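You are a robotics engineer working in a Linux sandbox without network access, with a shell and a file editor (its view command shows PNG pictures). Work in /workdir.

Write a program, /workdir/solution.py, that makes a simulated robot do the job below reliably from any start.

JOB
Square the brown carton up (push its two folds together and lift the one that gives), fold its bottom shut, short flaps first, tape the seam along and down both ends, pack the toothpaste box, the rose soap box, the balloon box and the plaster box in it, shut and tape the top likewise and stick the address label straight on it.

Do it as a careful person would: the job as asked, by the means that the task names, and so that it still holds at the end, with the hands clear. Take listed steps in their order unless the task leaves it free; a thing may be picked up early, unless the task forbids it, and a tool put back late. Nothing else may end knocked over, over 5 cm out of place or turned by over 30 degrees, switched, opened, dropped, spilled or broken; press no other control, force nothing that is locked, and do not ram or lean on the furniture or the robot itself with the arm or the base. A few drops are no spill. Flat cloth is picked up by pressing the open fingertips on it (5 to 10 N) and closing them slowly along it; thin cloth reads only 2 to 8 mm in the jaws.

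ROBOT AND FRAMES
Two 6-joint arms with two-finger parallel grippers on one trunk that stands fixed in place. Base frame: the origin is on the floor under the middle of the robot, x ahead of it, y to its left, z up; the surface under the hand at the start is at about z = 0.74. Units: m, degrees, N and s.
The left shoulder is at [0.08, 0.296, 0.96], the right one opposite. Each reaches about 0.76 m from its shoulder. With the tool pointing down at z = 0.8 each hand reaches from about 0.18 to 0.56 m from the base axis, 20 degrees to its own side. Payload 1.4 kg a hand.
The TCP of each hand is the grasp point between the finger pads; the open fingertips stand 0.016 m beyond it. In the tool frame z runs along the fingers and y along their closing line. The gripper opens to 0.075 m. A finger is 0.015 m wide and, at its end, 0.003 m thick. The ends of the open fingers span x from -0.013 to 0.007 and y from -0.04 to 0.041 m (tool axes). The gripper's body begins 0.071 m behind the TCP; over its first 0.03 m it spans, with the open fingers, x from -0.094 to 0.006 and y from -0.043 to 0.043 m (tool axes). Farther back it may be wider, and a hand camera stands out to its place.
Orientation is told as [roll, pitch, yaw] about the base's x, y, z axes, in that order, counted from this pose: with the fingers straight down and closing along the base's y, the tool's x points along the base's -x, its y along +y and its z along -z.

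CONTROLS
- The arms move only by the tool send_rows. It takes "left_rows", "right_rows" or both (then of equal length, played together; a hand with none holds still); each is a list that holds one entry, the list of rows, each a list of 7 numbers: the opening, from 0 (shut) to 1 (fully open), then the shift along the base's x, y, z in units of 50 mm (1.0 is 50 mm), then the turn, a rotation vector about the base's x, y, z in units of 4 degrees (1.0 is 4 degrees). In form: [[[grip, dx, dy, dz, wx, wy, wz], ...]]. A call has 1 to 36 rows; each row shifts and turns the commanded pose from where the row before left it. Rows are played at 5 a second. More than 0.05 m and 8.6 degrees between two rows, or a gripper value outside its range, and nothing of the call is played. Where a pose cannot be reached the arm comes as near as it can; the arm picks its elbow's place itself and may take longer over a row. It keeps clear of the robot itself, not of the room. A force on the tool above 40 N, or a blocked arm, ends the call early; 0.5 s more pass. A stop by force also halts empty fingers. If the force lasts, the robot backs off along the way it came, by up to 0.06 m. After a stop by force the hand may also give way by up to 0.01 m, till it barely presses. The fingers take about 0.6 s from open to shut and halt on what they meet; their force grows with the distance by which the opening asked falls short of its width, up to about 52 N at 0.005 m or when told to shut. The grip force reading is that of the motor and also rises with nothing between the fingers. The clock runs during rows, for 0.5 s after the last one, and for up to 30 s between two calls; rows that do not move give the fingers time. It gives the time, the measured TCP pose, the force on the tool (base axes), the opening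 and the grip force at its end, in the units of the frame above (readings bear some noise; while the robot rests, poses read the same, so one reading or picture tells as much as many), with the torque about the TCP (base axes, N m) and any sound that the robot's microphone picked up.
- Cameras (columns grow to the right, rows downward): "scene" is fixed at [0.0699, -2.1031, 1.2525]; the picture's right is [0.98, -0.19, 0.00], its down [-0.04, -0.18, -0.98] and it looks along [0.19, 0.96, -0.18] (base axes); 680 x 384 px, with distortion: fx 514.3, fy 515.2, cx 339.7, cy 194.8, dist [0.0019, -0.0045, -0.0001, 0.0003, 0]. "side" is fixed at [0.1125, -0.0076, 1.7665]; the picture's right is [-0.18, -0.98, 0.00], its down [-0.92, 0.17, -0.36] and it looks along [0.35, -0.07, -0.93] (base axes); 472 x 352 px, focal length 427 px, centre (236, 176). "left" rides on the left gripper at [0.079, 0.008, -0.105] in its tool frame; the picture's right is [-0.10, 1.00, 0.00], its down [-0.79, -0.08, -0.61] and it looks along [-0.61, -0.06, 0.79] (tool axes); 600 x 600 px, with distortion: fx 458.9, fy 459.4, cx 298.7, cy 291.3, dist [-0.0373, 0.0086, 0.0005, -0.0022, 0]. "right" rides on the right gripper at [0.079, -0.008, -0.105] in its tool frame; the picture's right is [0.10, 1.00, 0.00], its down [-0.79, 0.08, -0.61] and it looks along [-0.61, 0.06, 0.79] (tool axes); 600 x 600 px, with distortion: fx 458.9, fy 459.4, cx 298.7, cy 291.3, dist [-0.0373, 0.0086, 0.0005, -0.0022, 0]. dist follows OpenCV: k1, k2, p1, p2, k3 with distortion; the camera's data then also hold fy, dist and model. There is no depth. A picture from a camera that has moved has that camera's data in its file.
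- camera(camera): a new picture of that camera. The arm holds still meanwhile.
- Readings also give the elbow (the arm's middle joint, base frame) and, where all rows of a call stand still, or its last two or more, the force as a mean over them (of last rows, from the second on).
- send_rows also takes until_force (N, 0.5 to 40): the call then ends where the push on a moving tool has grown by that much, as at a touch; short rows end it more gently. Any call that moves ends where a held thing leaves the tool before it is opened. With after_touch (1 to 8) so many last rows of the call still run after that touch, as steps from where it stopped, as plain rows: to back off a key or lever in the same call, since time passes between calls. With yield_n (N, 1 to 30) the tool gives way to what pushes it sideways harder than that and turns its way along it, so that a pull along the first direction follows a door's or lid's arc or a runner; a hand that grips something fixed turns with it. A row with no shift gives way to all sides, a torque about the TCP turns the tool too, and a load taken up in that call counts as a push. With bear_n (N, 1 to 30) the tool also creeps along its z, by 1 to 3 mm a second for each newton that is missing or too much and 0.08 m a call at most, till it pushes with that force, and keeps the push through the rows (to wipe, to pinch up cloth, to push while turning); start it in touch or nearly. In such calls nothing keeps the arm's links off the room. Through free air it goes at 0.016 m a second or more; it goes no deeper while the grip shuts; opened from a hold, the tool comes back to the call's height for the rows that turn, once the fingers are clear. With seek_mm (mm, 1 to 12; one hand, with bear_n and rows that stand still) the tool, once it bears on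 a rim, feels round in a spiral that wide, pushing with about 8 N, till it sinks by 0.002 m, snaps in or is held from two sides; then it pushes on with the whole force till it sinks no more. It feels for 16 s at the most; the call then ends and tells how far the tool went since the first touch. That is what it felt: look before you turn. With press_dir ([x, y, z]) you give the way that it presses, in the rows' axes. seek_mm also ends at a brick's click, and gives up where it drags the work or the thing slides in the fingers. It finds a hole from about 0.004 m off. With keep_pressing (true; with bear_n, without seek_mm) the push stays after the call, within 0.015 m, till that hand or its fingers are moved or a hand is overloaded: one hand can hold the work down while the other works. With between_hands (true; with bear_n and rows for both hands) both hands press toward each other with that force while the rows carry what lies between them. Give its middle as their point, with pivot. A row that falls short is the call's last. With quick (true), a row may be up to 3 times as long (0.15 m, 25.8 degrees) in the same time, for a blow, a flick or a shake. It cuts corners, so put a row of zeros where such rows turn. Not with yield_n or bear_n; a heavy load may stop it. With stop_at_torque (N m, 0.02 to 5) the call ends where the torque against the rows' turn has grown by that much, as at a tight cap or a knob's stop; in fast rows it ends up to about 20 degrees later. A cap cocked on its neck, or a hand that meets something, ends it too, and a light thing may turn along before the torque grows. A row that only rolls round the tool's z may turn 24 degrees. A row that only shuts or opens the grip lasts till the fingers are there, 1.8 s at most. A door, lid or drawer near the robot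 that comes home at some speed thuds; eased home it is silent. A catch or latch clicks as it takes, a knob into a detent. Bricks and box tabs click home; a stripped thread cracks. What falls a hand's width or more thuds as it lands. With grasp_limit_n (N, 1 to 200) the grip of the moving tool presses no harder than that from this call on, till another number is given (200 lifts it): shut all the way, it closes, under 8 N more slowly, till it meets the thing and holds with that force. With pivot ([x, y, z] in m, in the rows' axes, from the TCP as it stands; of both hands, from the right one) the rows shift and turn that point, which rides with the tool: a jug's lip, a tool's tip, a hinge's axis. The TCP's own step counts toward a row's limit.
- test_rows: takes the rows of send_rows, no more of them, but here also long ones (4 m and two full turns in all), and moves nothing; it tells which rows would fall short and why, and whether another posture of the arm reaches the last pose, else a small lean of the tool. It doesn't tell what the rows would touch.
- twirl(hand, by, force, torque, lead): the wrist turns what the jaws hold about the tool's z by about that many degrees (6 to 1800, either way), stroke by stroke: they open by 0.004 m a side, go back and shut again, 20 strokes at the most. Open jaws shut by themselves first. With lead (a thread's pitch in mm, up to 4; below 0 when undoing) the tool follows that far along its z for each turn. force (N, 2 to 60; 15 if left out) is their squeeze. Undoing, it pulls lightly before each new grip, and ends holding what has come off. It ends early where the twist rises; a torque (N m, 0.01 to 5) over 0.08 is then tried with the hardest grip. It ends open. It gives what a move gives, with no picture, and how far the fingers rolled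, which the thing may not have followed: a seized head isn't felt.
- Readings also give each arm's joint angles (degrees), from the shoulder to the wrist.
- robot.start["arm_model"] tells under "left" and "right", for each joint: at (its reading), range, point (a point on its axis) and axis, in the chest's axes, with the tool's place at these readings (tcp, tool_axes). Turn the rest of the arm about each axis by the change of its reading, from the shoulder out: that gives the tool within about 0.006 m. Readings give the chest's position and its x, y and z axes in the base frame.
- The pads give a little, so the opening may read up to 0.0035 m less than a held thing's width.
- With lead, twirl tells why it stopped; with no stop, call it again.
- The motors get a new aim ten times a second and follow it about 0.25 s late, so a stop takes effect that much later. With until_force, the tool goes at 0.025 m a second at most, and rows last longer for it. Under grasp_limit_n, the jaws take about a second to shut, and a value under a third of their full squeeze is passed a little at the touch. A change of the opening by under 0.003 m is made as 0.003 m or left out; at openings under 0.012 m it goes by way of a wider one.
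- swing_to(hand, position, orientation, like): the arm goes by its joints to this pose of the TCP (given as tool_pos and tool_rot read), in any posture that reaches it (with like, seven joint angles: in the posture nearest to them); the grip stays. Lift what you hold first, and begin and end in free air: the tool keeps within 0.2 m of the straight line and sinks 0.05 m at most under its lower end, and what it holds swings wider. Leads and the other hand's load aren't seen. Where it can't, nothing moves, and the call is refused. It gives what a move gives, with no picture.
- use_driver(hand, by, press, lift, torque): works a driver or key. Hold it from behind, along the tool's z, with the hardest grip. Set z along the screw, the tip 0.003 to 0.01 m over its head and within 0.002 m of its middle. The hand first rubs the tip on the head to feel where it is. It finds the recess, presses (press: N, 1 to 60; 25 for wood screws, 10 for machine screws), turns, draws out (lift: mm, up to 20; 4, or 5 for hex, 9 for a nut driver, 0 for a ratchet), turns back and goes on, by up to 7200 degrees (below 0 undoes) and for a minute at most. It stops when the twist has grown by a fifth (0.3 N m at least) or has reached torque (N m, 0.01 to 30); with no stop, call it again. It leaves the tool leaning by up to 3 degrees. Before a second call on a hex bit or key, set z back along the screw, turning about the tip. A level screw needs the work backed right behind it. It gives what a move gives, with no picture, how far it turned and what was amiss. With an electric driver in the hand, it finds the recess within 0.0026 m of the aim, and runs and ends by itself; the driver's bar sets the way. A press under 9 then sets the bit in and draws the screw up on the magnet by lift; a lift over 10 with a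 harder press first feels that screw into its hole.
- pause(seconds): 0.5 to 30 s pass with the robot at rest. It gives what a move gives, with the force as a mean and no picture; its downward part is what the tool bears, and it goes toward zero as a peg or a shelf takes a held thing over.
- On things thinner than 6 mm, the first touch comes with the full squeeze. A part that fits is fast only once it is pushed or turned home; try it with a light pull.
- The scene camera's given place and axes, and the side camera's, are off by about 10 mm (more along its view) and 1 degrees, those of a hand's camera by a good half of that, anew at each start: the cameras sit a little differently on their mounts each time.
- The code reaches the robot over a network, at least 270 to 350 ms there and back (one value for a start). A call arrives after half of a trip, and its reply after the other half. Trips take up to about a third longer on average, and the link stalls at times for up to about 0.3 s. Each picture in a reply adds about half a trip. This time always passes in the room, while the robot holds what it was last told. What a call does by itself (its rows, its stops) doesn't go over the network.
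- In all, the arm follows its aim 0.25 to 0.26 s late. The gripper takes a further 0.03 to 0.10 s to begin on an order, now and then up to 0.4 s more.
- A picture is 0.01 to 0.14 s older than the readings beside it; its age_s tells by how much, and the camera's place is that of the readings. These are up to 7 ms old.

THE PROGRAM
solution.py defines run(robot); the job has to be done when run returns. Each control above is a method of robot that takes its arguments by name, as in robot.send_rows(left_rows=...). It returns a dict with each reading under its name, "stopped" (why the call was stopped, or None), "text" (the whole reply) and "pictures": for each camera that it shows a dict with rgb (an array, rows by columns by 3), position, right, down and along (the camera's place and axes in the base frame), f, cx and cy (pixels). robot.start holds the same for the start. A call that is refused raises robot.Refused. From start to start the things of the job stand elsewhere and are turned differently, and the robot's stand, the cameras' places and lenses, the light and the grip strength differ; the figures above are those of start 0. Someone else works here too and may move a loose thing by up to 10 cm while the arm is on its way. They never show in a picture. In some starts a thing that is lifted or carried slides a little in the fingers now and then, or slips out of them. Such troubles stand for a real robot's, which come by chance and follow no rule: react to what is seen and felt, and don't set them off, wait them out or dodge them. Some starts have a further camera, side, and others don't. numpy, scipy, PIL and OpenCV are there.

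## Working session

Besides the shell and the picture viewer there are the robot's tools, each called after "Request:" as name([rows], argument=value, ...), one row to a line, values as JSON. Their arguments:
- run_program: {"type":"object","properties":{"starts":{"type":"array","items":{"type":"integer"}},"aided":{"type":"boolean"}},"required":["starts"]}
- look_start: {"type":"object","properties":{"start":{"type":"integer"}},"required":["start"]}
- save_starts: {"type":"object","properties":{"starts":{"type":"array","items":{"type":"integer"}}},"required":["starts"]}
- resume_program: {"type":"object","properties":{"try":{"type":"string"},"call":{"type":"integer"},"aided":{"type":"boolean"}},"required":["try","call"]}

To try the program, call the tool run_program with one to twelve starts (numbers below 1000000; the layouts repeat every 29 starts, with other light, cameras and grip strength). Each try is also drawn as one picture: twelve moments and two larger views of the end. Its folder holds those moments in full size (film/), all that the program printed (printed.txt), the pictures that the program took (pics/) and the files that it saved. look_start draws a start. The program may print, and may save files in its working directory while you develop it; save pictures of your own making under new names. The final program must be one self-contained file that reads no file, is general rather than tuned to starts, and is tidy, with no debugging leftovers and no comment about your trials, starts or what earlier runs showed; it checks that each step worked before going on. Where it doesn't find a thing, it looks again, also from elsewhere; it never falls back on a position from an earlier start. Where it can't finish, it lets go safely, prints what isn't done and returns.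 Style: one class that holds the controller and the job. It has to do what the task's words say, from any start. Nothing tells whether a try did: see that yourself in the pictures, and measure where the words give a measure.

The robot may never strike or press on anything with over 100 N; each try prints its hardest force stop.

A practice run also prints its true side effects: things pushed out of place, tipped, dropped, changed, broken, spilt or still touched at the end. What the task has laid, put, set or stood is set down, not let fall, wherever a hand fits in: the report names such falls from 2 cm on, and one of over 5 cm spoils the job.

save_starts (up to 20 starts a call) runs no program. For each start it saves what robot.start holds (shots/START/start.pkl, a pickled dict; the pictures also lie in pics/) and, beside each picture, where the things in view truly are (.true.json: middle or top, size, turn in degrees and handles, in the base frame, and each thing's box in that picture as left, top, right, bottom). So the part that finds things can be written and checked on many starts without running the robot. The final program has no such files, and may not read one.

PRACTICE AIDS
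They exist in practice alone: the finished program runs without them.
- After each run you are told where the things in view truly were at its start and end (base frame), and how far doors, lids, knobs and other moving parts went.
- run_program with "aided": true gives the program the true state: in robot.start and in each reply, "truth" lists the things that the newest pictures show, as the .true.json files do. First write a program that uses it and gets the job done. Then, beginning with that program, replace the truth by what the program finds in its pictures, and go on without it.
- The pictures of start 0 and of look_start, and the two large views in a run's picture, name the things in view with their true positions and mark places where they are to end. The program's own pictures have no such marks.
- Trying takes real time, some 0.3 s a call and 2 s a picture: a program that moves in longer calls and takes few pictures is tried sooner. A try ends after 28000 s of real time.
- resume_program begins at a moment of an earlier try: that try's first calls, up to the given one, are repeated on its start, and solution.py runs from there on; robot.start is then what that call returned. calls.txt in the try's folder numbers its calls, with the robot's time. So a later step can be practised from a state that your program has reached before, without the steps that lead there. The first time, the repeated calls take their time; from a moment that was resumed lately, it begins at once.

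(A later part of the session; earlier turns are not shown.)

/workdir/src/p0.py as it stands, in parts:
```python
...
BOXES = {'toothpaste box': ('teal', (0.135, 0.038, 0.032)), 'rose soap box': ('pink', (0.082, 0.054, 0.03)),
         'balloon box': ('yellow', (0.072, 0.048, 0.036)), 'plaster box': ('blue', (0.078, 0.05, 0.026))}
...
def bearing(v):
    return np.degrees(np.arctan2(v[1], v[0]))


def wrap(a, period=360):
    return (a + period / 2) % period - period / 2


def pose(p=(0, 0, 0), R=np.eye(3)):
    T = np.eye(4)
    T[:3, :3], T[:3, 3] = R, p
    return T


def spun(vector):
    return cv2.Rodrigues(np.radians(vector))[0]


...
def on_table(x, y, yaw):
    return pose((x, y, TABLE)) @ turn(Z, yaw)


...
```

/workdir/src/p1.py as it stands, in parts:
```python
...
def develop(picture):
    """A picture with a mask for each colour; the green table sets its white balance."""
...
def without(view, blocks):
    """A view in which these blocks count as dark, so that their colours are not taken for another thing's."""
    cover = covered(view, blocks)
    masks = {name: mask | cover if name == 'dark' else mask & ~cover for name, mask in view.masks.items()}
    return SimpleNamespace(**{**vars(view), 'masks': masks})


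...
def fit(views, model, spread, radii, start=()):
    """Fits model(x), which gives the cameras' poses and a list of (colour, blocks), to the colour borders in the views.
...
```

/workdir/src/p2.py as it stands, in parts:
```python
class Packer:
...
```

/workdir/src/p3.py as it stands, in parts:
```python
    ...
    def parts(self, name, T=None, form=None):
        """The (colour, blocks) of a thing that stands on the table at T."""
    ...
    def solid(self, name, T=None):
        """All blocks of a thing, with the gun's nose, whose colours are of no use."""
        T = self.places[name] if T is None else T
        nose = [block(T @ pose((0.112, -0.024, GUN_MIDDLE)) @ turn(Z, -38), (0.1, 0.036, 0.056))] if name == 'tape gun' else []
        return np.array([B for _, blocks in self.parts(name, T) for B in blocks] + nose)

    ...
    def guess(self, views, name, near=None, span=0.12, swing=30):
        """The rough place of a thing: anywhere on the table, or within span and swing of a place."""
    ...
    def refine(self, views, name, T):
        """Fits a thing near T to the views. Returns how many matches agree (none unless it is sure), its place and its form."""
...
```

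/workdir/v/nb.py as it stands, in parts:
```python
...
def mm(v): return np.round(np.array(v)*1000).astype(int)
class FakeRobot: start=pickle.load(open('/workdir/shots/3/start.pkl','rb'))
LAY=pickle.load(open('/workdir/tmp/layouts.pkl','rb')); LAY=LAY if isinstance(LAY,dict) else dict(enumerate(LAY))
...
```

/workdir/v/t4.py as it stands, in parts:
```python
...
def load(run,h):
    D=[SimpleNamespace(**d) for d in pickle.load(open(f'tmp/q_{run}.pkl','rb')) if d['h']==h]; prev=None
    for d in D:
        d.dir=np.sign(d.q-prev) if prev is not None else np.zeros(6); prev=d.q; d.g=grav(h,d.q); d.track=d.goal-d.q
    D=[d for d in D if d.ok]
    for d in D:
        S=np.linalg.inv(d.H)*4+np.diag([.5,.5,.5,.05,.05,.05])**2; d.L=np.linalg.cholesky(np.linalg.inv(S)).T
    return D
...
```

```bash
cd /workdir && cat old/src1/dev.py; cat dev/st2.py dev/st3.py dev/st4.py
```

```text
import re, pickle
RESUME=''
def rp(T): return np.round(Rotation.from_matrix(T[:3,:3]@np.diag([-1,1,-1])).as_euler('xyz',degrees=True)).astype(int)
def mm(v): return np.round(np.array(v)*1000).astype(int)
class Dev(Packer):
    def __init__(s,robot):
        s.truth={}; s.fresh=[]; s.note(robot.start); s.ncall=0
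        super().__init__(robot); s.log=[]
        if RESUME and robot.start['clock']>1:
            st=pickle.loads(bytes.fromhex(RESUME)); t=dict(s.truth); s.__dict__.update(st); s.truth.update(t)
    def save(s):
        with open('state.pkl','ab') as f: pickle.dump((s.reading['clock'],{k:v for k,v in s.__dict__.items() if k not in ('robot','reading','log','fresh')}),f)
    def note(s,rep):
        if rep.get('truth') is not None:
            for t in rep['truth']: s.truth[t['name']]=t
            s.fresh=[t['name'] for t in rep['truth']]
    def play(s,paths,**kw):
        for h,P in paths.items():
            m,T=min(((s.joints(h,T)[1],T) for T,_ in P),key=lambda a:a[0])
            if m<-2: print(f"  !! {s.reading['clock']:.0f}s reach {h} {m:.0f}",mm(T[:3,3]),np.round(s.joints(h,T)[0]).astype(int))
        ok=super().play(paths,**kw); rep=s.reading; s.note(rep); s.save()
        if rep['stopped'] and 'as much as was asked' not in rep['stopped']: print(f"   STOP {rep['clock']:.0f}s",rep['stopped'][:110])
        for l in rep['text'].split('\n'):
            if l and not re.match(r"(heard|stops so|clock|left_|right_|chest|left joints|right joints|stopped)",l): print(f"   >> {rep['clock']:.0f}s",l[:200])
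        return ok
    def pic(s,*cs):
        for c in cs: rep=s.robot.camera(camera=c); s.note(rep)
        return rep['pictures'][c]
    def brief(s,*keys):
        o=[]
        for n in sorted(s.fresh):
            t=s.truth[n]
            if any(k in n for k in keys):
                m=''.join(w[0] for w in n.split()[2:]) if 'carton' in n else n.split()[-2]
                o.append(f"{m}:{t['now']:.0f}" if 'now' in t else f"{m or 'C'}:{mm(t.get('centre',t.get('top')))}y{t.get('yaw'):.0f}t{t.get('tilt')}")
        return ' '.join(o)
    def at(s,h): return f"{h[0]} tip{mm(s.fingertip(h))} F{np.round(s.force(h)).astype(int)} w{s.width(h)*1000:.0f}"
    def walls(s):
        s.pic('side'); a,b=[np.array(s.truth['brown carton %s wall'%h]['centre']) for h in HANDS]
        return (a+b)/2,unit((a-b)*[1,1,0])
def brief(c,*keys):
    o=[]
    for n,t in c.truth.items():
        if n in c.fresh and any(k in n for k in keys):
            m=''.join(w[0] for w in n.split()[2:]) if 'carton' in n else n.split()[-2]
            o.append(f"{m}:{t['now']:.0f}" if 'now' in t else f"{m or 'C'}:{t.get('centre',t.get('top'))}y{t.get('yaw'):.0f}t{t.get('tilt')}")
    return ' '.join(o)
def tipup(c,E0,yaw0,E1,yaw1,L,psi=30,th0=20,grip=15):
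    def pose(E,yaw,ph,th,d=.06,lift=0):
        u=hv(yaw); f=np.cross(u,ez); r=np.radians
        a=f*np.cos(r(ph))-ez*np.sin(r(ph)); n=ez*np.cos(r(ph))+f*np.sin(r(ph)); e=f*np.cos(r(th))-ez*np.sin(r(th))
        z=e*np.cos(r(psi))+u*np.sin(r(psi))
        return E-L*a+.174*n-d*e+lift*ez, frame(z,y=-np.cross(e,u))
    p,R=pose(E0,yaw0,0,th0); p0=pose(E0,yaw0,0,0)[0]
    c.swing(right=[(p0-.07*R[:,2]+.08*ez,R,1)]); c.go(right=[(p0-.06*R[:,2],R,1),(p0,R,1)],v=.015)
    c.go(right=(p0,R,0),n=5,grasp_limit_n=grip); c.pic('side'); print('pinch',c.last['right_gripper_width'],brief(c,'flap','wall'))
    def at(ph):
        k=np.clip((ph-5)/45,0,1); return (*pose(E0+(E1-E0)*k,yaw0+(yaw1-yaw0)*k,ph,min(85,max(th0,ph+20))),0)
    for a in ((5,10,20,30),(40,50),(60,70),(80,90)):
        c.go(right=[at(ph) for ph in a],v=.015,w=5); c.pic('side'); print(a[-1],np.round(c.force('right')),c.truth['brown carton right wall']['axis'],brief(c,'flap','right wall'))
    p,R,_=at(90); c.go(right=(p,R,.5),n=3); c.go(right=(p+.08*ez,R,.5)); c.pic('side'); print(brief(c,'carton'))
def both(f): return {h:f(h) for h in HANDS}
def tipup(c,E0,yaw0,E1,yaw1,L,psi=25,th0=15,grip=15,over=12,s=-.02):
    def hand(E,yaw,ph,th,d=.06):
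        u=level(yaw); f=np.cross(u,Z)
        a=f*cos(ph)-Z*sin(ph); n=Z*cos(ph)+f*sin(ph); e=f*cos(th)-Z*sin(th)
        return aimed(E-L*a+.174*n-d*e+s*u,e*cos(psi)+u*sin(psi),y=-np.cross(e,u))
    T=hand(E0,yaw0,0,th0); T[:3,3]=hand(E0,yaw0,0,0)[:3,3]; back=pose(-.05*np.cross(level(yaw0),Z)+.01*Z)@T
    c.swing(right=(pose(.08*Z)@back,1)); c.move(right=[back,T],speed=.015)
    c.set_jaws('right',0,grasp_limit_n=grip)
    def at(ph):
        k=np.clip((ph-5)/45,0,1); return hand(E0+(E1-E0)*k,yaw0+(yaw1-yaw0)*k,ph,max(th0,ph+over))
    c.move(right=[at(ph) for ph in (5,10,20,30,40,50,60,70,80,90)],speed=.015,spin=5); print('up',c.at('right'))
    c.set_jaws('right',.5); c.move(right=at(90)@pose(-.07*Z)); c.pic('side'); print(c.brief('inside','bottom flap'))
def shortflap(h,C,u,al,r,lam,mu=18,off=.025):
    out=u*HANDS[h]; f=np.cross(u,Z); d=Z*cos(al)-out*sin(al); n=out*cos(al)+Z*sin(al)
    tip=C+.1215*out+.047*Z+r*d+.005*n+off*f
    return aimed(tip,-Z*cos(lam)-out*sin(lam)+f*np.tan(np.radians(mu)),x=out)@pose(-TIP*Z)
def shorts(c,C,u,tops=(170,)):
    lam=lambda a: np.interp(a,[0,60,90,135,175],[45,42,35,25,5]); S=lambda h,a: shortflap(h,C,u,a,np.interp(a,[0,90],[.06,.05]),lam(a))
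    c.swing(**both(lambda h: (pose(.06*Z)@shortflap(h,C,u,-25,.07,45),0)))
    now=-20
    for top in tops:
        c.move(**both(lambda h: [S(h,a) for a in np.linspace(now,top,12)]),speed=.015,spin=5); c.pic('side')
        print(top,c.at('left'),c.at('right'),c.brief('bottom flap'))
        now=60
        c.move(**both(lambda h: [S(h,a) for a in np.linspace(top,now,5)[1:]]),speed=.015,spin=5); c.pic('side')
        print('   back',c.brief('bottom flap','inside'))
    c.move(**both(lambda h: pose(.10*Z+.05*HANDS[h]*u)@S(h,60)))
def longflap(h,C,u,al,r=.06,gap=0,e=.025,lam=42,mu=10,lift=0):
    s=HANDS[h]; f=np.cross(u,Z); out=f*s; d=Z*cos(al)-out*sin(al); n=out*cos(al)+Z*sin(al)
    tip=C+.0865*out+.051*Z+r*d+.003*n+s*e*u-gap/2*out+lift*Z
    if h=='left':
        w=level(bearing(u)+20); return aimed(tip,-Z*cos(52)-w*sin(52),x=w)@pose(-TIP*Z)
    return aimed(tip,-Z*cos(lam)-s*u*sin(lam)+f*np.tan(np.radians(mu)),x=s*u)@pose(-TIP*Z)
def longs(c,C,u):
    L=lambda a,**k: (longflap('left',C,u,a,gap=.05,**k),.71); R=lambda a,**k: (longflap('right',C,u,a,**k),0)
    c.swing(left=L(-22,lift=.07),right=R(-22,lift=.07)); c.move(left=L(-22),right=R(-22))
    for al,ar in ((0,0),(15,20),(30,45),(35,70),(35,90),(60,90),(80,90),(90,90)):
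        c.move(left=L(al),right=R(ar),speed=.008); c.pic('side'); print(al,ar,c.at('left'),c.at('right'),c.brief('bottom flap','inside'))
    c.move(right=R(90,lift=.08,e=.08)); c.pic('side'); print(c.at('left'),c.brief('bottom flap','inside'))
def both(f): return {h:f(h) for h in HANDS}
def close(c,C,u):
    f=np.cross(u,Z)
    def rep(t,*cs): c.pic('side',*cs); print(t,c.at('left'),c.at('right'),c.brief('bottom flap','inside'))
    def flap(out,half,high,al,r):
        d=Z*cos(al)-out*sin(al); n=out*cos(al)+Z*sin(al)
        return C+half*out+high*Z+r*d,d,n
    def S(h,al,lam=None,lift=0,F=4):
        out=u*HANDS[h]; p,d,n=flap(out,.1215,.047,al,np.interp(al,[-25,0,90],[.065,.06,.052])); lam=lam or np.interp(al,[0,60,90,135],[45,42,36,28]); p=p+.005*n+.03*f+lift*Z
        T=aimed(p,-Z*cos(lam)-out*sin(lam)+.3*f,x=out)@pose(-TIP*Z)
        return c.pushing(h,T,-n*np.interp(al,[-5,10],[0,F]))
    w=level(np.clip(102,bearing(u)-12,bearing(u)+12))
    def B(e,z,lam=37):
        p=C+e*w+(.049+z)*Z-.008*f; return turn(w,-10,p)@aimed(p,w*sin(lam)-Z*cos(lam),x=w)@pose(-TIP*Z)
    c.swing(**both(lambda h: (S(h,-25,lift=.06),0)))
    c.move(**both(lambda h: [S(h,a) for a in (-20,0,20,40,60,80,100,115,130)]),speed=.012,spin=5); rep('shorts')
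    c.move(left=[S('left',115,F=2),S('left',102,50,F=2)],right=[S('right',115,F=2),S('right',102,F=1),S('right',75,F=0),S('right',45,F=0),pose(-.03*u+.07*Z)@S('right',45,F=0)],speed=.012)
    c.swing(right=B(-.04,.13)); rep('turned')
    c.move(right=[B(.03,.09),B(.046,.06)]); c.move(right=[B(.046,.03),B(.052,-.012)],speed=.01); rep('bridge')
    SL=lambda al,lift: S('left',al,50,lift,0)
    def pinch(al,r=.055,e=.086,lam=62,back=0,F=0):
        p,d,n=flap(f,.0865,.051,al,r); p=p+e*u
        T=aimed(p,-d*cos(lam)-u*sin(lam),x=u)@pose(-(TIP+back)*Z)
        return c.pushing('left',T,-F*Z-.3*F*f)
    c.move(left=[SL(85,.02),pose(.08*u+.04*Z)@SL(85,.02),(pinch(0,back=.07),.65),pinch(0)],speed=.02); rep('fork')
    c.set_jaws('left',0,grasp_limit_n=20)
    c.move(left=[pinch(0,F=6),pinch(15,F=8),pinch(32,F=7),pinch(47,F=7)],speed=.008,spin=4); rep('lean')
    def R(al,r=.07,e=.06,lift=0,F=None):
        p,d,n=flap(-f,.0865,.051,al,r); p=p+.004*n+e*u+lift*Z
        T=aimed(p,-Z*cos(33)+w*sin(33)+.3*f,x=w)@pose(-TIP*Z)
        return c.pushing('right',T,-n*(np.interp(al,[-5,10,90],[0,.3,.42])/r if F is None else F))
    def L(al,roll,gap,r=.06,e=.086,F=None,lam=58,back=0):
        p,d,n=flap(f,.0865,.051,al,r); p=p+.003*n+e*u
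        up=Z*cos(roll)-f*sin(roll); side=f*cos(roll)+Z*sin(roll)
        T=aimed(p-gap/2*side,-up*cos(lam)-u*sin(lam),x=u)@pose(-TIP*Z)
        return c.pushing('left',T,-n*(.45/r if F is None else F)-back*f),gap/.075
    c.move(right=[B(.035,.02),B(-.03,.115),R(-22,e=0,lift=.05),R(-22,e=.04),R(-3,e=.05)],speed=.02); rep('out')
    c.move(left=[L(49,42,.012),L(53,20,.025),L(58,5,.032)],right=R(5),speed=.008,spin=4); rep('far1')
    c.move(left=[L(58,5,.032,back=1)]*3+[L(58,5,.032)],right=[R(20),R(35),R(50,e=.05),R(65,.065,.03),R(78,.06,.01),R(90,.055,-.01,F=10)],speed=.008); rep('near')
    c.move(left=[L(65,0,.045),L(80,0,.056),L(90,0,.056,F=16)],speed=.008,spin=4); rep('far')
    c.move(right=R(90,.055,-.08,lift=.08,F=0)); rep('held')
def shift(c,C,u,C1,yaw1):
    def hand(C,u,back=0):
        f=np.cross(u,Z); return aimed(C-.0865*f+.10*Z-.02*u,-Z*cos(30)+u*sin(30),x=-u)@pose(-(TIP+back)*Z)
    c.swing(right=(hand(C,u,.08),.8)); c.move(right=hand(C,u),speed=.015); c.set_jaws('right',0,grasp_limit_n=15)
    C1=np.r_[C1,C[2]]; u1=level(yaw1)
    c.move(right=[hand(C+k*(C1-C),unit(u+k*(u1-u))) for k in (.33,.67,1)],speed=.012,spin=3); c.set_jaws('right',.6); c.move(right=hand(C1,u1,.08))
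```

```bash
cd /workdir && for f in dev/g.py dev/t.py dev/tape.py dev/flip.py dev/pack.py dev/lab.py dev/e34.py dev/e35.py dev/e32.py; do echo "#### $f"; cat $f; done
```

```text
#### dev/g.py
def look(c,h,target,d,dist,offs=(12,22,32)):
    d=unit(d); base=aimed(target-dist*d,d,x=unit(np.cross(d,[.1,.9,.3])))
    return max((base@turn(Z,r)@turn(Y,o)@pose(-np.array([.079,.008*HANDS[h],-.105])) for r in range(0,360,15) for o in offs),key=lambda T:c.margin(h,T))
def grasp(tilt,flip,xg=-.05):
    z=-Z*cos(tilt)+X*sin(tilt); return aimed([xg,-.0175,-.024],z,x=X if flip else -X)@pose(-TIP*Z)
ROLLER=np.array([.1415,-.0505,0])
def gun(C,T,e,dz,g):
    t=level(T); return aimed(C+e*t+dz*Z,np.cross(Z,t),x=-Z*cos(g)+t*sin(g))@pose(-ROLLER)
def gunpose(c,G):
    for cam in ('side','right','scene'):
        c.pic(cam)
        if 'blue tape gun' in c.fresh: break
    else: print('gun not seen'); return G
    t=c.truth['blue tape gun']; return pose(t['centre'])@turn(Z,t['yaw'])
def fetch(c):
    G=gunpose(c,pose([.484,-.441,.769])@turn(Z,10)); H=grasp(30,0,-.055); up=lambda z,T: pose(z*Z)@T
    c.swing(right=(up(.12,G@H),.7)); c.move(right=[up(.03,G@H),G@H],speed=.012); c.set_jaws('right',0,grasp_limit_n=200)
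    G2=pose([.44,-.45,.769])@turn(Z,82)
    c.move(right=[up(.06,G@H),up(.06,G2@H)],speed=.02,spin=6); c.move(right=up(.002,G2@H),speed=.008); c.set_jaws('right',.7); c.move(right=up(.1,G2@H))
    G=gunpose(c,G2); H=grasp(0,1)
    c.swing(right=up(.09,G@H)); c.move(right=[up(.03,G@H),G@H],speed=.012); c.set_jaws('right',0)
    c.move(right=up(.15,G@H),speed=.015); c.pic('side'); print(c.brief('gun'),mm(up(.15,G)[:3,3]))
#### dev/t.py
def tp(c,C,u):
    H=grasp(0,1); c.load['right']=(4.7,apply(inverse(H),[.02,0,0])); T=bearing(u); f=np.cross(u,Z)
    def G(e,dz,g,F=(0,0),s=0):
        P=gun(C+s*f,T,e,dz,g); return c.pushing('right',P@H,F[0]*u-F[1]*Z,apply(P,ROLLER))
    def rep(tag,*cs):
        P=c.tool('right')@inverse(H); r=apply(P,ROLLER)-C; c.pic('side',*cs)
        print(tag,'e,f,z',mm([r@u,r@f,r[2]]),'g',round(np.degrees(np.arctan2(P[:3,0]@u,-P[2,0]))),np.round(c.force('right')).astype(int),c.brief('inside','front bottom','back bottom'),*[n for n in c.fresh if 'tape' in n and 'gun' not in n])
        return r@u,r[2]
    return G,rep,f
def hold(c,C,u,e,z=0,F=0,lam=40,gap=.07):
    return c.pushing('left',aimed(C+e*u+z*Z,-Z*cos(lam)-u*sin(lam),x=u)@pose(-TIP*Z),-F*Z),gap/.075
GUNB=np.array([[.044,.0105,0,.057],[.1415,-.0505,.015,.016],[.1415,-.0505,-.015,.016],[.105,-.03,0,.03]]+[[x,-.0175,0,.022] for x in (-.14,-.11,-.08,-.05,-.02)])
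def cross_hold(c,C,u,z=0,F=0,e=.02,lam=35,az=-30,ro=90):
    f=np.cross(u,Z); d=u*cos(az)+f*sin(az)
    return c.pushing('left',aimed(C+e*u+z*Z,-Z*cos(lam)-d*sin(lam),x=d)@turn(Z,ro)@pose(-TIP*Z),-F*Z),.5
def gun_true(c,P):
    t=c.truth['blue tape gun']; v=np.array(t['handles'][0])-t['centre']
    def res(w):
        R=Rotation.from_rotvec(w).as_matrix()@P[:3,:3]; x=R[:,0]
        return np.r_[(R@[-.0934,-.0175,0]-v)/.0006,(np.degrees(np.arccos(R[2,2]))-t.get('tilt',0))/.3,wrap(bearing(x)-t['yaw'])/(.3/max(np.hypot(*x[:2]),.02)),w*3]
    w=least_squares(res,np.zeros(3)).x; return pose(t['centre'],Rotation.from_rotvec(w).as_matrix()@P[:3,:3])
def tp2(c,C,u):
    H=grasp(0,1); c.load['right']=(4.7,apply(inverse(H),[.02,0,0])); T=bearing(u); f=np.cross(u,Z)
    def G(e,dz,g,F=(0,0),s=0,roll=0,yaw=0):
        P=gun(C+s*f,T,e,dz,g); r=apply(P,ROLLER); P=turn(Z,yaw,r)@turn(u,roll,r)@P; return c.pushing('right',P@H,F[0]*u-F[1]*Z,r)
    def desc(P):
        r=apply(P,ROLLER)-C; a=-P[:3,2]
        return f"{mm([r@u,r@f,r[2]])} g{np.degrees(np.arctan2(P[:3,0]@u,-P[2,0])):.0f} ro{-np.degrees(np.arcsin(a[2])):.1f} ya{np.degrees(np.arcsin(a@u)):.1f}"
    def rep(tag,*cs):
        P=c.tool('right')@inverse(H); snd=re.findall('heard: (.*)',c.reading['text']); c.pic('side'); tr=desc(gun_true(c,P)) if 'blue tape gun' in c.fresh else ''
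        if cs: c.pic(*cs)
        print(tag,'read',desc(P),'true',tr,'F',np.round(c.force('right')).astype(int),*snd,c.brief('inside'))
    return G,rep,f
#### dev/tape.py
PARK=aimed([.42,.40,1.12],-Z*.8+X*.3-Y*.5,x=Y-X)
def tape(c,C,u,g0=-88,g1=-76,K=dict(e=.05,lam=50,az=-62,ro=-15)):
    H=grasp(0,1); c.load['right']=(4.7,apply(inverse(H),[.02,0,0])); T=bearing(u); f=np.cross(u,Z); B=np.array([u,f,Z])
    off=np.zeros(3); trim=np.zeros(3)
    read=lambda: B@(apply(c.tool('right')@inverse(H),ROLLER)-C)
    def G(e,z,g,F=(0,0)):
        p=np.array([e,0,z])-off+trim; P=gun(C+p[1]*f,T,p[0],p[2],g)
        return c.pushing('right',P@H,F[0]*u-F[1]*Z,apply(P,ROLLER))
    def true():
        c.pic('side'); Cn=np.array(c.truth['brown carton inside']['top']); Cn[2]=C[2]
        return B@(apply(gun_true(c,c.tool('right')@inverse(H)),ROLLER)-Cn)
    def fix(): off[1]=true()[1]-read()[1]
    def go(tag,*ws,speed=.007):
        c.move(right=[G(*w) for w in ws],speed=speed,spin=5); r=read()+off; trim[1]-=.7*r[1]
        snd=re.findall('heard: (.*)',c.reading['text']); print(tag,mm(r),mm(true()),np.round(c.force('right')).astype(int),*snd,c.brief('inside','back bottom')); return r
    c.swing(right=G(-.19,.04,3),pace=.7); c.move(right=G(-.15,.04,3)); fix()
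    go('air',(-.17,.02,3),(-.16,-.05,3),speed=.02)
    r=go('press',(-.1355,-.05,3),(-.1355,-.05,3,(7,0))); off[0]=-.1355-r[0]
    go('up',(-.1355,-.02,3,(7,0)),(-.1355,.005,3,(7,0)))
    go('hover',(-.13,.03,0),(-.112,.028,-3)); fix()
    r=go('land',(-.112,.012,-3),(-.112,.012,-3,(0,8))); off[2]=.012-r[2]
    go('roll',(-.07,.012,-3,(1,9)))
    go('firm',(-.07,.012,-3,(0,15)))
    c.move(left=[hold(c,C,u,-.03,0,0),hold(c,C,u,.02,.03,0),hold(c,C,u,.25,.05,0,50)],speed=.02); c.swing(left=PARK)
    go('roll',(-.035,.012,-20,(1,14))); go('roll',(.0,.012,-40,(1,10))); fix()
    go('roll',(.045,.012,-55,(1,8))); go('roll',(.09,.012,-68,(1,8))); fix()
    r=go('roll',(.10,.012,-68,(1,8))); off[2]+=.012-r[2]
    go('drop',(.125,.012,-68,(1,7)),(.145,.012,-68,(1,6)))
    go('hang',(.15,-.008,g0))
    c.swing(left=cross_hold(c,C,u,.10,**K)); c.move(left=[cross_hold(c,C,u,.02,**K),cross_hold(c,C,u,0,5,**K),cross_hold(c,C,u,0,25,**K)],speed=.012); print(c.at('left'))
    fix(); go('near',(.143,-.008,g0))
    go('press',(.1355,-.008,g0),(.1355,-.008,g0,(-7,0)))
    go('down',(.1355,-.055,g1,(-7,0)))
    go('off',(.16,-.055,g1))
    c.move(left=[cross_hold(c,C,u,0,0,**K),cross_hold(c,C,u,.10,**K)]); c.swing(left=PARK)
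    go('away',(.19,.0,-60),(.19,.10,-45),speed=.03); go('away',(-.3,.15,-20),speed=.03)
#### dev/flip.py
def frame(C,T,ph=0,tilt=0): return pose(C)@turn(Z,T-90)@turn(X,tilt)@turn(Y,ph)
def flipway(C,T,C1,T1,sg=1,tilt=7):
    C1=np.r_[C1[:2],.7925]; W=[(C,T,0,0),(C+.02*Z,T,0,0)]
    for k in np.linspace(0,1,13):
        p=C+(C1-C)*k; p[2]=np.interp(180*k,[0,30,90,150,180],[.915,.94,.935,.90,.86]); W.append((p,T+(T1-T)*k,sg*180*k,tilt))
    return W+[(C1+.025*Z,T1,sg*180,0),(C1,T1,sg*180,0)]
def crank(w,ro,gap=0,tilt=7):
    K=frame(*w); T=K@aimed([0,.1235+gap,-.018],-Y,x=X)@turn(Z,ro)@pose(-TIP*Z)
    return turn(level(w[1]-90),tilt-w[3],apply(T,TIP*Z)+.03*Z)@T
def pivot(w,be,dn,ro,gap=0):
    K=frame(*w); u=level(w[1]); f=np.cross(u,Z); z=(f*cos(be)+u*sin(be))*cos(dn)-Z*sin(dn)
    return aimed(apply(K,[0,-.1235-gap,-.018]),z,x=-f)@turn(Z,ro)@pose(-TIP*Z)
def flip(c,C,u,C1,T1,sg=1,ro=0,be=50,dn=10,F=15):
    W=flipway(C,bearing(u),C1,T1,sg); extra=0
    def at(w,gap=0,F=0,up=0):
        n=frame(*w)[:3,1]; U=pose(up*Z)
        return dict(left=(c.pushing('left',U@crank(w,ro,gap),-F*n+(F>0)*.5*Z),.9),right=(c.pushing('right',U@pivot(w,be,dn,0,gap),F*n+(F>0)*.5*Z),0))
    def many(L): return {h:[a[h] for a in L] for h in HANDS}
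    def rep(t,*cs): c.pic('side',*cs); print(t,c.at('left'),c.at('right'),np.round(c.reading['left_wrist_torque'],2),c.truth['brown carton right wall'].get('axis'),c.brief('inside','right wall'))
    c.swing(**at(W[0],.05,0,.12)); c.move(**at(W[0],.03)); c.move(**many([at(W[0]),at(W[0],0,F)]),speed=.006); rep('squeeze','scene')
    for i in range(2):
        got=(c.force('left')-c.force('right'))@u/2
        if abs(got-F)<2.5: break
        extra-=(F-got)/1500; c.move(**at(W[0],extra,F),speed=.004); rep('more')
    c.move(**many([at(K,extra,F) for K in W[1:3]]),speed=.01,spin=5); rep('up','scene')
    for a,b in ((3,6),(6,9),(9,12),(12,15)):
        c.move(**many([at(K,extra,F) for K in W[a:b]]),speed=.015,spin=6); rep('ph%.0f'%W[b-1][2],'scene')
    c.move(**at(W[-2],extra,F),speed=.01); rep('low')
    c.move(**at(W[-1],extra,F),speed=.004); rep('down')
    c.move(**many([at(W[-1],extra),at(W[-1],.025)]),speed=.008); c.move(**at(W[-1],.06,0,.15)); rep('off','scene'); print(c.brief('carton'))
def putgun(c,G):
    H=grasp(0,1); up=lambda z: c.pushing('right',pose(z*Z)@G@H)
    c.swing(right=up(.2),pace=.7); c.move(right=up(.03),speed=.02); c.move(right=up(.0),speed=.006); print(c.at('right'))
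    c.load['right']=(0,np.zeros(3)); c.move(right=up(0)); c.set_jaws('right',.7); c.move(right=up(.1)); c.pic('side'); print(c.brief('gun'))
#### dev/pack.py
SIZES={'toothpaste box':(.135,.038,.032),'rose soap box':(.082,.054,.03),'balloon box':(.072,.048,.036),'plaster box':(.078,.05,.026)}
SPOTS={'toothpaste box':('left',.034,-.005,0),'rose soap box':('left',-.024,.046,0),'balloon box':('left',-.022,-.05,0),'plaster box':('right',0,0,.034)}
def open_boxes(K):
    return [(K@pose((x*.0845,0,.043)),(.007,.247,.19)) for x in (-1,1)]+[(K@pose((0,y*.1195,.043)),(.176,.007,.186)) for y in (-1,1)]
def boxpose(c,n):
    t=c.truth[n]; return pose(t['centre'])@turn(Z,t['yaw'])
def obstacles(c,skip=()):
    L=c.truth['address label']; o=[(pose([.05,0,.8]),(.2,.8,.18)),(pose(L['centre'])@turn(Z,L['yaw'])@pose((0,.0265,-.038)),(.12,.118,.075)),(pose(L['centre'])@turn(Z,L['yaw']),(.076,.114,.002))]
    return o+[(boxpose(c,n),SIZES[n]) for n in SIZES if n not in skip]
def plan_pack(c,n,K,done,verbose=True):
    h,v,e,z=SPOTS[n]; l,w,t=SIZES[n]; B=boxpose(c,n); op=(w+.009)/.075; walls=open_boxes(K); obs=obstacles(c,done+[n])+walls
    def grip(al,off): return turn(Y,al,(off,0,t/2-.019))@aimed((off,0,t/2-.019),-Z,x=X)@pose(-TIP*Z)
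    res=[]
    for al in range(-25,46,5):
        for off in (-.018,0,.018):
            H=grip(al,off); picks=[B@turn(Z,r)@H for r in (0,180)]
            pk=max((min(c.margin(h,P,pose(.06*Z)@P)/1000,clearance(c.body(h,P,min(1,op+.2))[2:],obs)),i) for i,P in enumerate(picks))
            if pk[0]<-.005: continue
            for ro in (0,7,14):
                for nod in (-20,-10,0,10,20):
                    ro_=-ro*np.sign(v); S=K@pose((v,e,-.044+z+t/2+w/2*sin(ro)+l/2*sin(abs(nod))))@turn(Y,ro_)@turn(Z,90*HANDS[h])@turn(Y,nod)
                    P=S@H; m=c.margin(h,P,pose(.15*Z)@P)
                    if m<0: continue
                    cl=clearance(c.body(h,P,op)[2:],walls)
                    res.append((min(pk[0]+.004,m/500,cl,.012)-.0002*abs(nod)-.0001*ro-.1*abs(off),pk[0],m,cl,al,off,ro,nod,picks[pk[1]],P))
    r=max(res,key=lambda r:r[0])
    if verbose: print(n,'pick %.0f reach %.0f cl %.0f'%(r[1]*1000,r[2],r[3]*1000),r[4:8])
    return h,r[-2],r[-1],op
def pack(c,C,u):
    K=frame(C,bearing(u)); done=[]
    for n in SIZES:
        h,A,P,op=plan_pack(c,n,K,done); up=lambda z,T: pose(z*Z)@T; hi=lambda T: up(.975-apply(T,TIP*Z)[2],T)
        c.swing(**{h:(hi(A),min(1,op+.25))}); c.move(**{h:up(.04,A)}); c.move(**{h:A},speed=.012); c.set_jaws(h,0,grasp_limit_n=9); w=c.width(h)
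        c.move(**{h:hi(A)}); c.swing(**{h:hi(P)}); c.pic('side',h); f0=c.force(h)
        c.move(**{h:up(.03,P)},speed=.015); c.move(**{h:up(.003,P)},speed=.008); c.pic('side'); print(n,'%.0f'%(w*1000),c.at(h),mm(apply(P,TIP*Z)),np.round(f0),c.brief(n,'inside'))
        c.set_jaws(h,op); c.move(**{h:hi(P)},speed=.02); c.swing(**{h:pose((.33,.3*HANDS[h],1.02),np.diag([-1,1,-1]))}); c.pic('side'); print('   ',c.brief(n,'inside')); done.append(n)
#### dev/lab.py
def nip(p,a,tilt,sg=1,back=0):
    z=a*cos(tilt)-Z*sin(tilt); return aimed(p,z,x=sg*np.cross(Z,a))@pose(-(TIP+back)*Z)
def lrep(c,tag,*cs):
    c.pic('side',*cs); t=c.truth['address label']; print(tag,c.at('left'),mm(t['centre']),t['yaw'],t['tilt'],t['size'],t['foot_top_z'],re.findall('heard: (.*)',c.reading['text']))
#### dev/e34.py
def run(robot):
    c=Dev(robot); L=np.array([.535,.24,.815]); a=level(0); p=L-.043*a
    c.swing(left=(nip(p+.06*Z,a,30,1,.05),.35),right=look(c,'right',L-.03*X,[0,1,-.15],.33))
    c.move(left=[nip(p-.04*a,a,30),nip(p,a,30)],speed=.01); lrep(c,'at','left','right')
    c.set_jaws('left',0,grasp_limit_n=15); lrep(c,'shut','left','right')
    for d,z in ((0,.015),(0,.035),(0,.06),(.0,.10),(0,.15)):
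        c.move(left=nip(p+d*a+z*Z,a,30),speed=.008); lrep(c,'up%d'%(z*1000),'right')
    c.pic('left')
#### dev/e35.py
def run(robot):
    c=Dev(robot); C=np.array([.463,-.112,.845]); u=level(103); f=np.cross(u,Z); S=C-.038*f
    def Lh(ang,z=0,tilt=30): return nip(S-.057*u+.101*(u*cos(ang)+Z*sin(ang))+z*Z,-u,tilt)
    def R(e,z=0,F=0,v=0): return c.pushing('right',aimed(S+e*u+v*f+z*Z,-Z*cos(25)+u*sin(25),x=-u)@pose(-TIP*Z),-F*Z),0
    print(c.margin('left',Lh(42,.03),Lh(5)),c.margin('right',R(-.04)[0],R(.05)[0]))
    c.move(right=pose(.15*Z)@c.aim['right']); c.swing(right=R(-.15,.15)); c.swing(left=Lh(42,.04)); lrep(c,'hover','right')
    c.move(left=Lh(42,.0),speed=.008); lrep(c,'touch','right')
    c.move(left=[Lh(30),Lh(20)],speed=.008); lrep(c,'20','right')
    c.move(left=[Lh(10,tilt=32),Lh(6,tilt=33)],speed=.008); lrep(c,'6','right','scene')
    c.swing(right=R(-.045,.04)); c.move(right=[R(-.045),R(-.045,0,5)],speed=.008); lrep(c,'press '+c.at('right'),'right','scene')
    c.move(right=R(-.0,0,5),speed=.008); lrep(c,'wipe '+c.at('right'),'right','scene')
    c.set_jaws('left',.16); lrep(c,'open','right')
    c.move(left=pose(.035*u+.005*Z)@c.aim['left'],speed=.006); lrep(c,'back','right','scene')
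    c.move(left=pose(.08*u+.06*Z)@c.aim['left']); c.move(right=R(.052,0,5),speed=.008); lrep(c,'wipe '+c.at('right'),'right')
    c.move(right=[R(.052),R(.052,.08)]); c.swing(right=R(-.03,.17)); lrep(c,'end','right','scene'); print(c.brief('carton'))
#### dev/e32.py
def run(robot):
    c=Dev(robot)
    C,u=c.walls(); shift(c,C,u,(.465,-.11),100)
    C,u=c.walls(); print(mm(C),bearing(u)); close(c,C,u)
    G=gunpose(c,pose([.443,-.464,.769])@turn(Z,79)); H=grasp(0,1); up=lambda z,T: pose(z*Z)@T
    c.swing(right=(up(.09,G@H),.7)); c.move(right=[up(.03,G@H),G@H],speed=.012); c.set_jaws('right',0,grasp_limit_n=200)
    c.move(right=up(.2,G@H),speed=.015)
    C,u=c.walls(); C[2]=.845
    c.move(left=[hold(c,C,u,.10,.02,lam=55),hold(c,C,u,.10,.08,lam=45)],speed=.015); C,u=c.walls(); C[2]=.845; print(c.brief('top flap'))
    c.move(left=[hold(c,C,u,-.03,.08),hold(c,C,u,-.03,.05)]); c.move(left=[hold(c,C,u,-.03,.035,6),hold(c,C,u,-.03,0,15),hold(c,C,u,-.03,0,22)],speed=.008)
    C,u=c.walls(); C[2]=.845; print(mm(C),bearing(u),c.at('left'),c.brief('top flap'))
    tape(c,C,u,-80,-72,dict(e=.045,lam=35,az=-52,ro=0)); c.pic('side','scene')
```

```bash
cd /workdir && python3 - <<'EOF'
exec(open('v/nb.py').read())
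L2=pickle.load(open('tmp/lay2.pkl','rb'))
f=lambda T:'%4d %4d %4d'%(*mm(T[:2,3]),wrap(bearing(T[:,0]),180))
print('k  near right | carton | label | gun | tooth | soap | balloon | plaster | feet')
for k in sorted(L2):
    P,tab,feet=L2[k]; print('%2d %3d %4d'%(k,tab.near*1000,(tab.left-1.18)*1000),'|'.join(f(P[n]) for n in ['carton','label','tape gun',*BOXES]),mm(feet[[1,3,5,7,9,11],0])//10)
EOF
cat v/lay.py | cut -c1-260
```

```text
k  near right | carton | label | gun | tooth | soap | balloon | plaster | feet
 0 260 -689  503  -63    1| 596  235   31| 468 -483  -14| 342  232  -73| 446  234   79| 358  373   78| 464 -362  -76 [75 73 70 67 75 75]
 1 310 -529  530   22    9| 617  338   -5| 556 -320   13| 383  313   67| 494  371  -66| 538  529  -38| 380 -240  -81 [81 80 79 77 79 79]
 2 370 -579  510   28   -1| 713  321   10| 611 -291   16| 421  342   71| 598  325  -29| 571  468   32| 428 -280   76 [86 86 91 85 86 86]
 3 260 -679  450  -90    0| 535  240    0| 484 -441   10| 310  191  -76| 419  245  -12| 351  367  -42| 335 -370   87 [75 76 78 74 73 74]
 4 260 -579  432  -38   26| 483  313    7| 510 -252   12| 337  421   84| 345  218    1| 452  486  -25| 321 -291   79 [76 74 72 73 74 74]
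 5 210 -529  387   72  -13| 523  413   28| 431 -262   -3| 286  405   88| 376  393   -3| 361  525  -79| 300 -200   82 [70 63 63 63 68 69]
 6 260 -529  450   60    0| 535  390    0| 479 -290   10| 296  422   78| 410  345   87| 415  499   -8| 335 -220   87 [76 75 79 74 74 74]
 7 260 -579  466   11  -23| 465  331   -8| 492 -242  -22| 356  324   60| 399  479  -72| 550  483   82| 330 -270  -87 [95 75 69 72 75 75]
 8 460 -629  456  -67    8| 648  271    7| 550 -422   10| 446  279   81| 543  250   77| 565  457  -58| 425 -320  -87 [86 86 87 78 80 86]
 9 310 -629  455  -39   14| 603  273   -4| 578 -351   30| 382  448   45| 476  243   23| 502  429   -4| 443 -361  -83 [80 80 81 82 79 79]
10 310 -529  490   63    5| 651  356   -5| 512 -276    6| 410  369  -77| 519  344  -51| 436  506  -56| 471 -193  -78 [79 81 82 81 81 79]
11 360 -529  497   76   18| 694  359  -24| 596 -305   17| 441  538   54| 527  372   82| 685  500   23| 529 -199   77 [85 85 85 86 84 84]
12 260 -629  507  -67   17| 586  280  -14| 460 -281   27| 404  384  -63| 416  255   81| 322  194  -31| 380 -291  -79 [76 75 74 74 75 74]
13 260 -679  446 -105   17| 605  196  -29| 320 -621  -58| 369  267    5| 380  180   76| 411  372   79| 323 -380  -73 [75 75 74 76 75 74]
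14 270 -529  438   31   -5| 490  421   -7| 586 -335  -46| 283  354  -90| 363  302    4| 361  451   78| 328 -231  -86 [95 72 67 64 74 74]
15 320 -629  434    0   -2| 577  325   19| 497 -391   22| 370  298  -88| 462  295  -83| 615  505    7| 400 -263   86 [82 79 77 76 79 79]
16 210 -729  481 -138   12| 498  211   13| 402 -540   21| 290  231   79| 281   93   54| 396  215    3| 312 -293   81 [70 70 66 64 69 69]
17 260 -679  433 -114  -16| 526  276    8| 577 -510  -52| 317  279   76| 414  171  -90| 426  287   82| 377 -353   77 [95 76 66 62 74 74]
18 330 -579  495   17  -21| 623  345   -4| 610 -330    4| 377  254   76| 471  326  -89| 426  517    7| 366 -268  -85 [80 77 79 81 79 79]
19 370 -679  498  -82   20| 651  255  -26| 583 -447   30| 395  281   82| 488  216  -89| 496  380   58| 404 -343  -90 [86 80 77 75 85 85]
20 260 -579  513  -11   -6| 555  299   34| 463 -293    6| 453  426   88| 356  263   86| 352  421  -65| 323 -295   78 [75 75 82 76 74 74]
21 260 -529  465   63    3| 520  413  -34| 483 -288   -5| 317  370  -83| 399  378   84| 403  576   48| 342 -210   82 [72 73 71 70 74 74]
22 310 -679  500  -90    0| 585  240    0| 522 -433   17| 582  357  -11| 357  295   70| 464  255  -58| 385 -370   87 [81 81 79 86 79 79]
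23 310 -529  511   47   -5| 643  371    7| 582 -224   34| 374  433  -86| 498  342  -37| 504  460   64| 394 -240  -64 [78 78 78 76 79 79]
24 310 -679  528 -102   20| 600  203   32| 568 -467  -10| 392  373   79| 427  182  -45| 504  385   14| 389 -332  -61 [80 80 78 74 79 79]
25 260 -529  450   60    0| 535  390    0| 484 -291   10| 327  349  -66| 440  387  -17| 442  481   78| 335 -220   87 [74 74 74 74 73 74]
26 310 -669  510 -102   -7| 585  240    0| 524 -434   17| 380  240  -87| 459  203   80| 520  356   16| 385 -370   87 [81 81 79 79 80 80]
27 370 -629  506  -69    3| 644  261   17| 564 -363   20| 413  241   82| 487  258  -84| 518  399  -23| 422 -319  -76 [85 85 91 84 84 84]
28 360 -529  524   94    3| 674  392  -34| 677 -173   30| 421  396  -83| 528  432   -9| 438  533   73| 424 -157   83 [85 87 83 90 85 85]
exec(open('v/nb.py').read())
out={}; ims=[]
for k in range(29):
    st=pickle.load(open(f'shots/{k}/start.pkl','rb')); FakeRobot.start=st; c=Packer(FakeRobot); c.places=truth_places(LAY[k]); P=dict(c.places)
    v=develop(st['pictures']['side']); K0=v.camera; parts=[p for n in P if n!='tape gun' for p in c.parts(n)]
    x,d,n=fit([v],lambda x:([K0@pose(x[:3],spun(x[3:]))],parts),[.01,.01,.015,1,1,1],(20,12,8,4,3)); v.camera=K0@pose(x[:3],spun(x[3:]))
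    back=c.chart([v])
    if 'tape gun' not in P:
        G=c.guess([v],'tape gun',P['carton']@turn(Z,-bearing(P['carton'][:,0]))@pose((.03,-.36,0)),.14,40); c.places['tape gun']=G; c.refine([v],'tape gun',G); P['tape gun']=c.places['tape gun']
    G=P['tape gun']; feet=np.array([apply(B,(-.5,0,-.5))[:2] for B in back])
    print(k,'car',mm(P['carton'][:2,3]),'gun',mm(G[:2,3]),round(bearing(G[:,0])),'tab',mm([c.table.near,c.table.left,c.table.right]),mm(feet[:,0])//10)
    out[k]=P,c.table,feet
    ims.append(cv2.resize(np.ascontiguousarray(draw(v,[c.solid('tape gun')[8:]])[::-1,::-1]),(330,246)))
pickle.dump(out,open('tmp/lay2.pkl','wb'))
```

```bash
cd /workdir && python3 - <<'EOF'
exec(open('v/nb.py').read()); import json,os
L2=pickle.load(open('tmp/lay2.pkl','rb')); miss=[k for k in L2 if 'blue tape gun' not in LAY[k]]; print(miss, sorted(map(int,os.listdir('shots'))))
for k in miss:
    st=pickle.load(open(f'shots/{k}/start.pkl','rb')); FakeRobot.start=st; c=Packer(FakeRobot); P=L2[k][0]; c.places=dict(P); V=[]
    for cam in ('side','right'):
        v=develop(st['pictures'][cam]); v.masks.update(robot=v.masks['dark'],black=v.masks['dark']&False); K0=v.camera; parts=[p for n in P if n!='tape gun' for p in c.parts(n)]
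        x,d,n=fit([v],lambda x:([K0@pose(x[:3],spun(x[3:]))],parts),[.01,.01,.015,2,2,2],(30,20,12,8,4,3)); v.camera=K0@pose(x[:3],spun(x[3:])); V.append(without(v,c.solid('plaster box')))
    c.table=SimpleNamespace(near=.35,far=.7,right=-.6,left=-.1); G=c.guess(V,'tape gun'); n,G,_=c.refine(V[:1],'tape gun',G); print(k,mm(P['tape gun'][:2,3]),'->',mm(G[:2,3]),round(bearing(G[:,0])),n)
    if abs(bearing(G[:,0]))<45: P['tape gun']=G
L2[28][0]['tape gun']=on_table(.636,-.199,30); L2[8][1].near=.36
pickle.dump(L2,open('tmp/lay2.pkl','wb'))
EOF
```

```text
[1, 2, 4, 6, 7, 9, 10, 11, 12, 13, 14, 15, 16, 17, 18, 19, 20, 21, 22, 23, 24, 26, 27, 28] [0, 1, 2, 3, 4, 5, 6, 7, 8, 9, 10, 11, 12, 13, 14, 15, 16, 17, 18, 19, 20, 21, 22, 23, 24, 25, 26, 27, 28, 29, 30, 31, 1000, 2001, 3002, 4003, 50004, 60005, 700006, 800007]
1 [ 556 -320] -> [ 569 -328] 6 210
2 [ 611 -291] -> [ 640 -249] -78 160
4 [ 510 -252] -> [ 513 -283] 7 145
6 [ 479 -290] -> [ 484 -290] 9 209
7 [ 492 -242] -> [ 511 -289] 10 162
9 [ 578 -351] -> [ 535 -379] 29 139
10 [ 512 -276] -> [ 533 -289] -5 183
11 [ 596 -305] -> [ 611 -275] -63 135
12 [ 460 -281] -> [ 522 -296] -119 0
13 [ 320 -621] -> [ 567 -341] -88 163
14 [ 586 -335] -> [ 500 -302] 78 103
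15 [ 497 -391] -> [ 555 -414] 64 135
16 [ 402 -540] -> [ 416 -536] 21 192
17 [ 577 -510] -> [ 473 -461] 41 111
18 [ 610 -330] -> [ 560 -333] 4 235
19 [ 583 -447] -> [ 614 -443] 23 201
20 [ 463 -293] -> [ 498 -299] 3 182
21 [ 483 -288] -> [ 570 -319] 136 0
22 [ 522 -433] -> [ 535 -440] 10 186
23 [ 582 -224] -> [ 562 -190] -98 135
24 [ 568 -467] -> [ 572 -470] -13 214
26 [ 524 -434] -> [ 534 -440] 9 171
27 [ 564 -363] -> [ 592 -297] -87 143
28 [ 677 -173] -> [ 635 -198] 30 168
```

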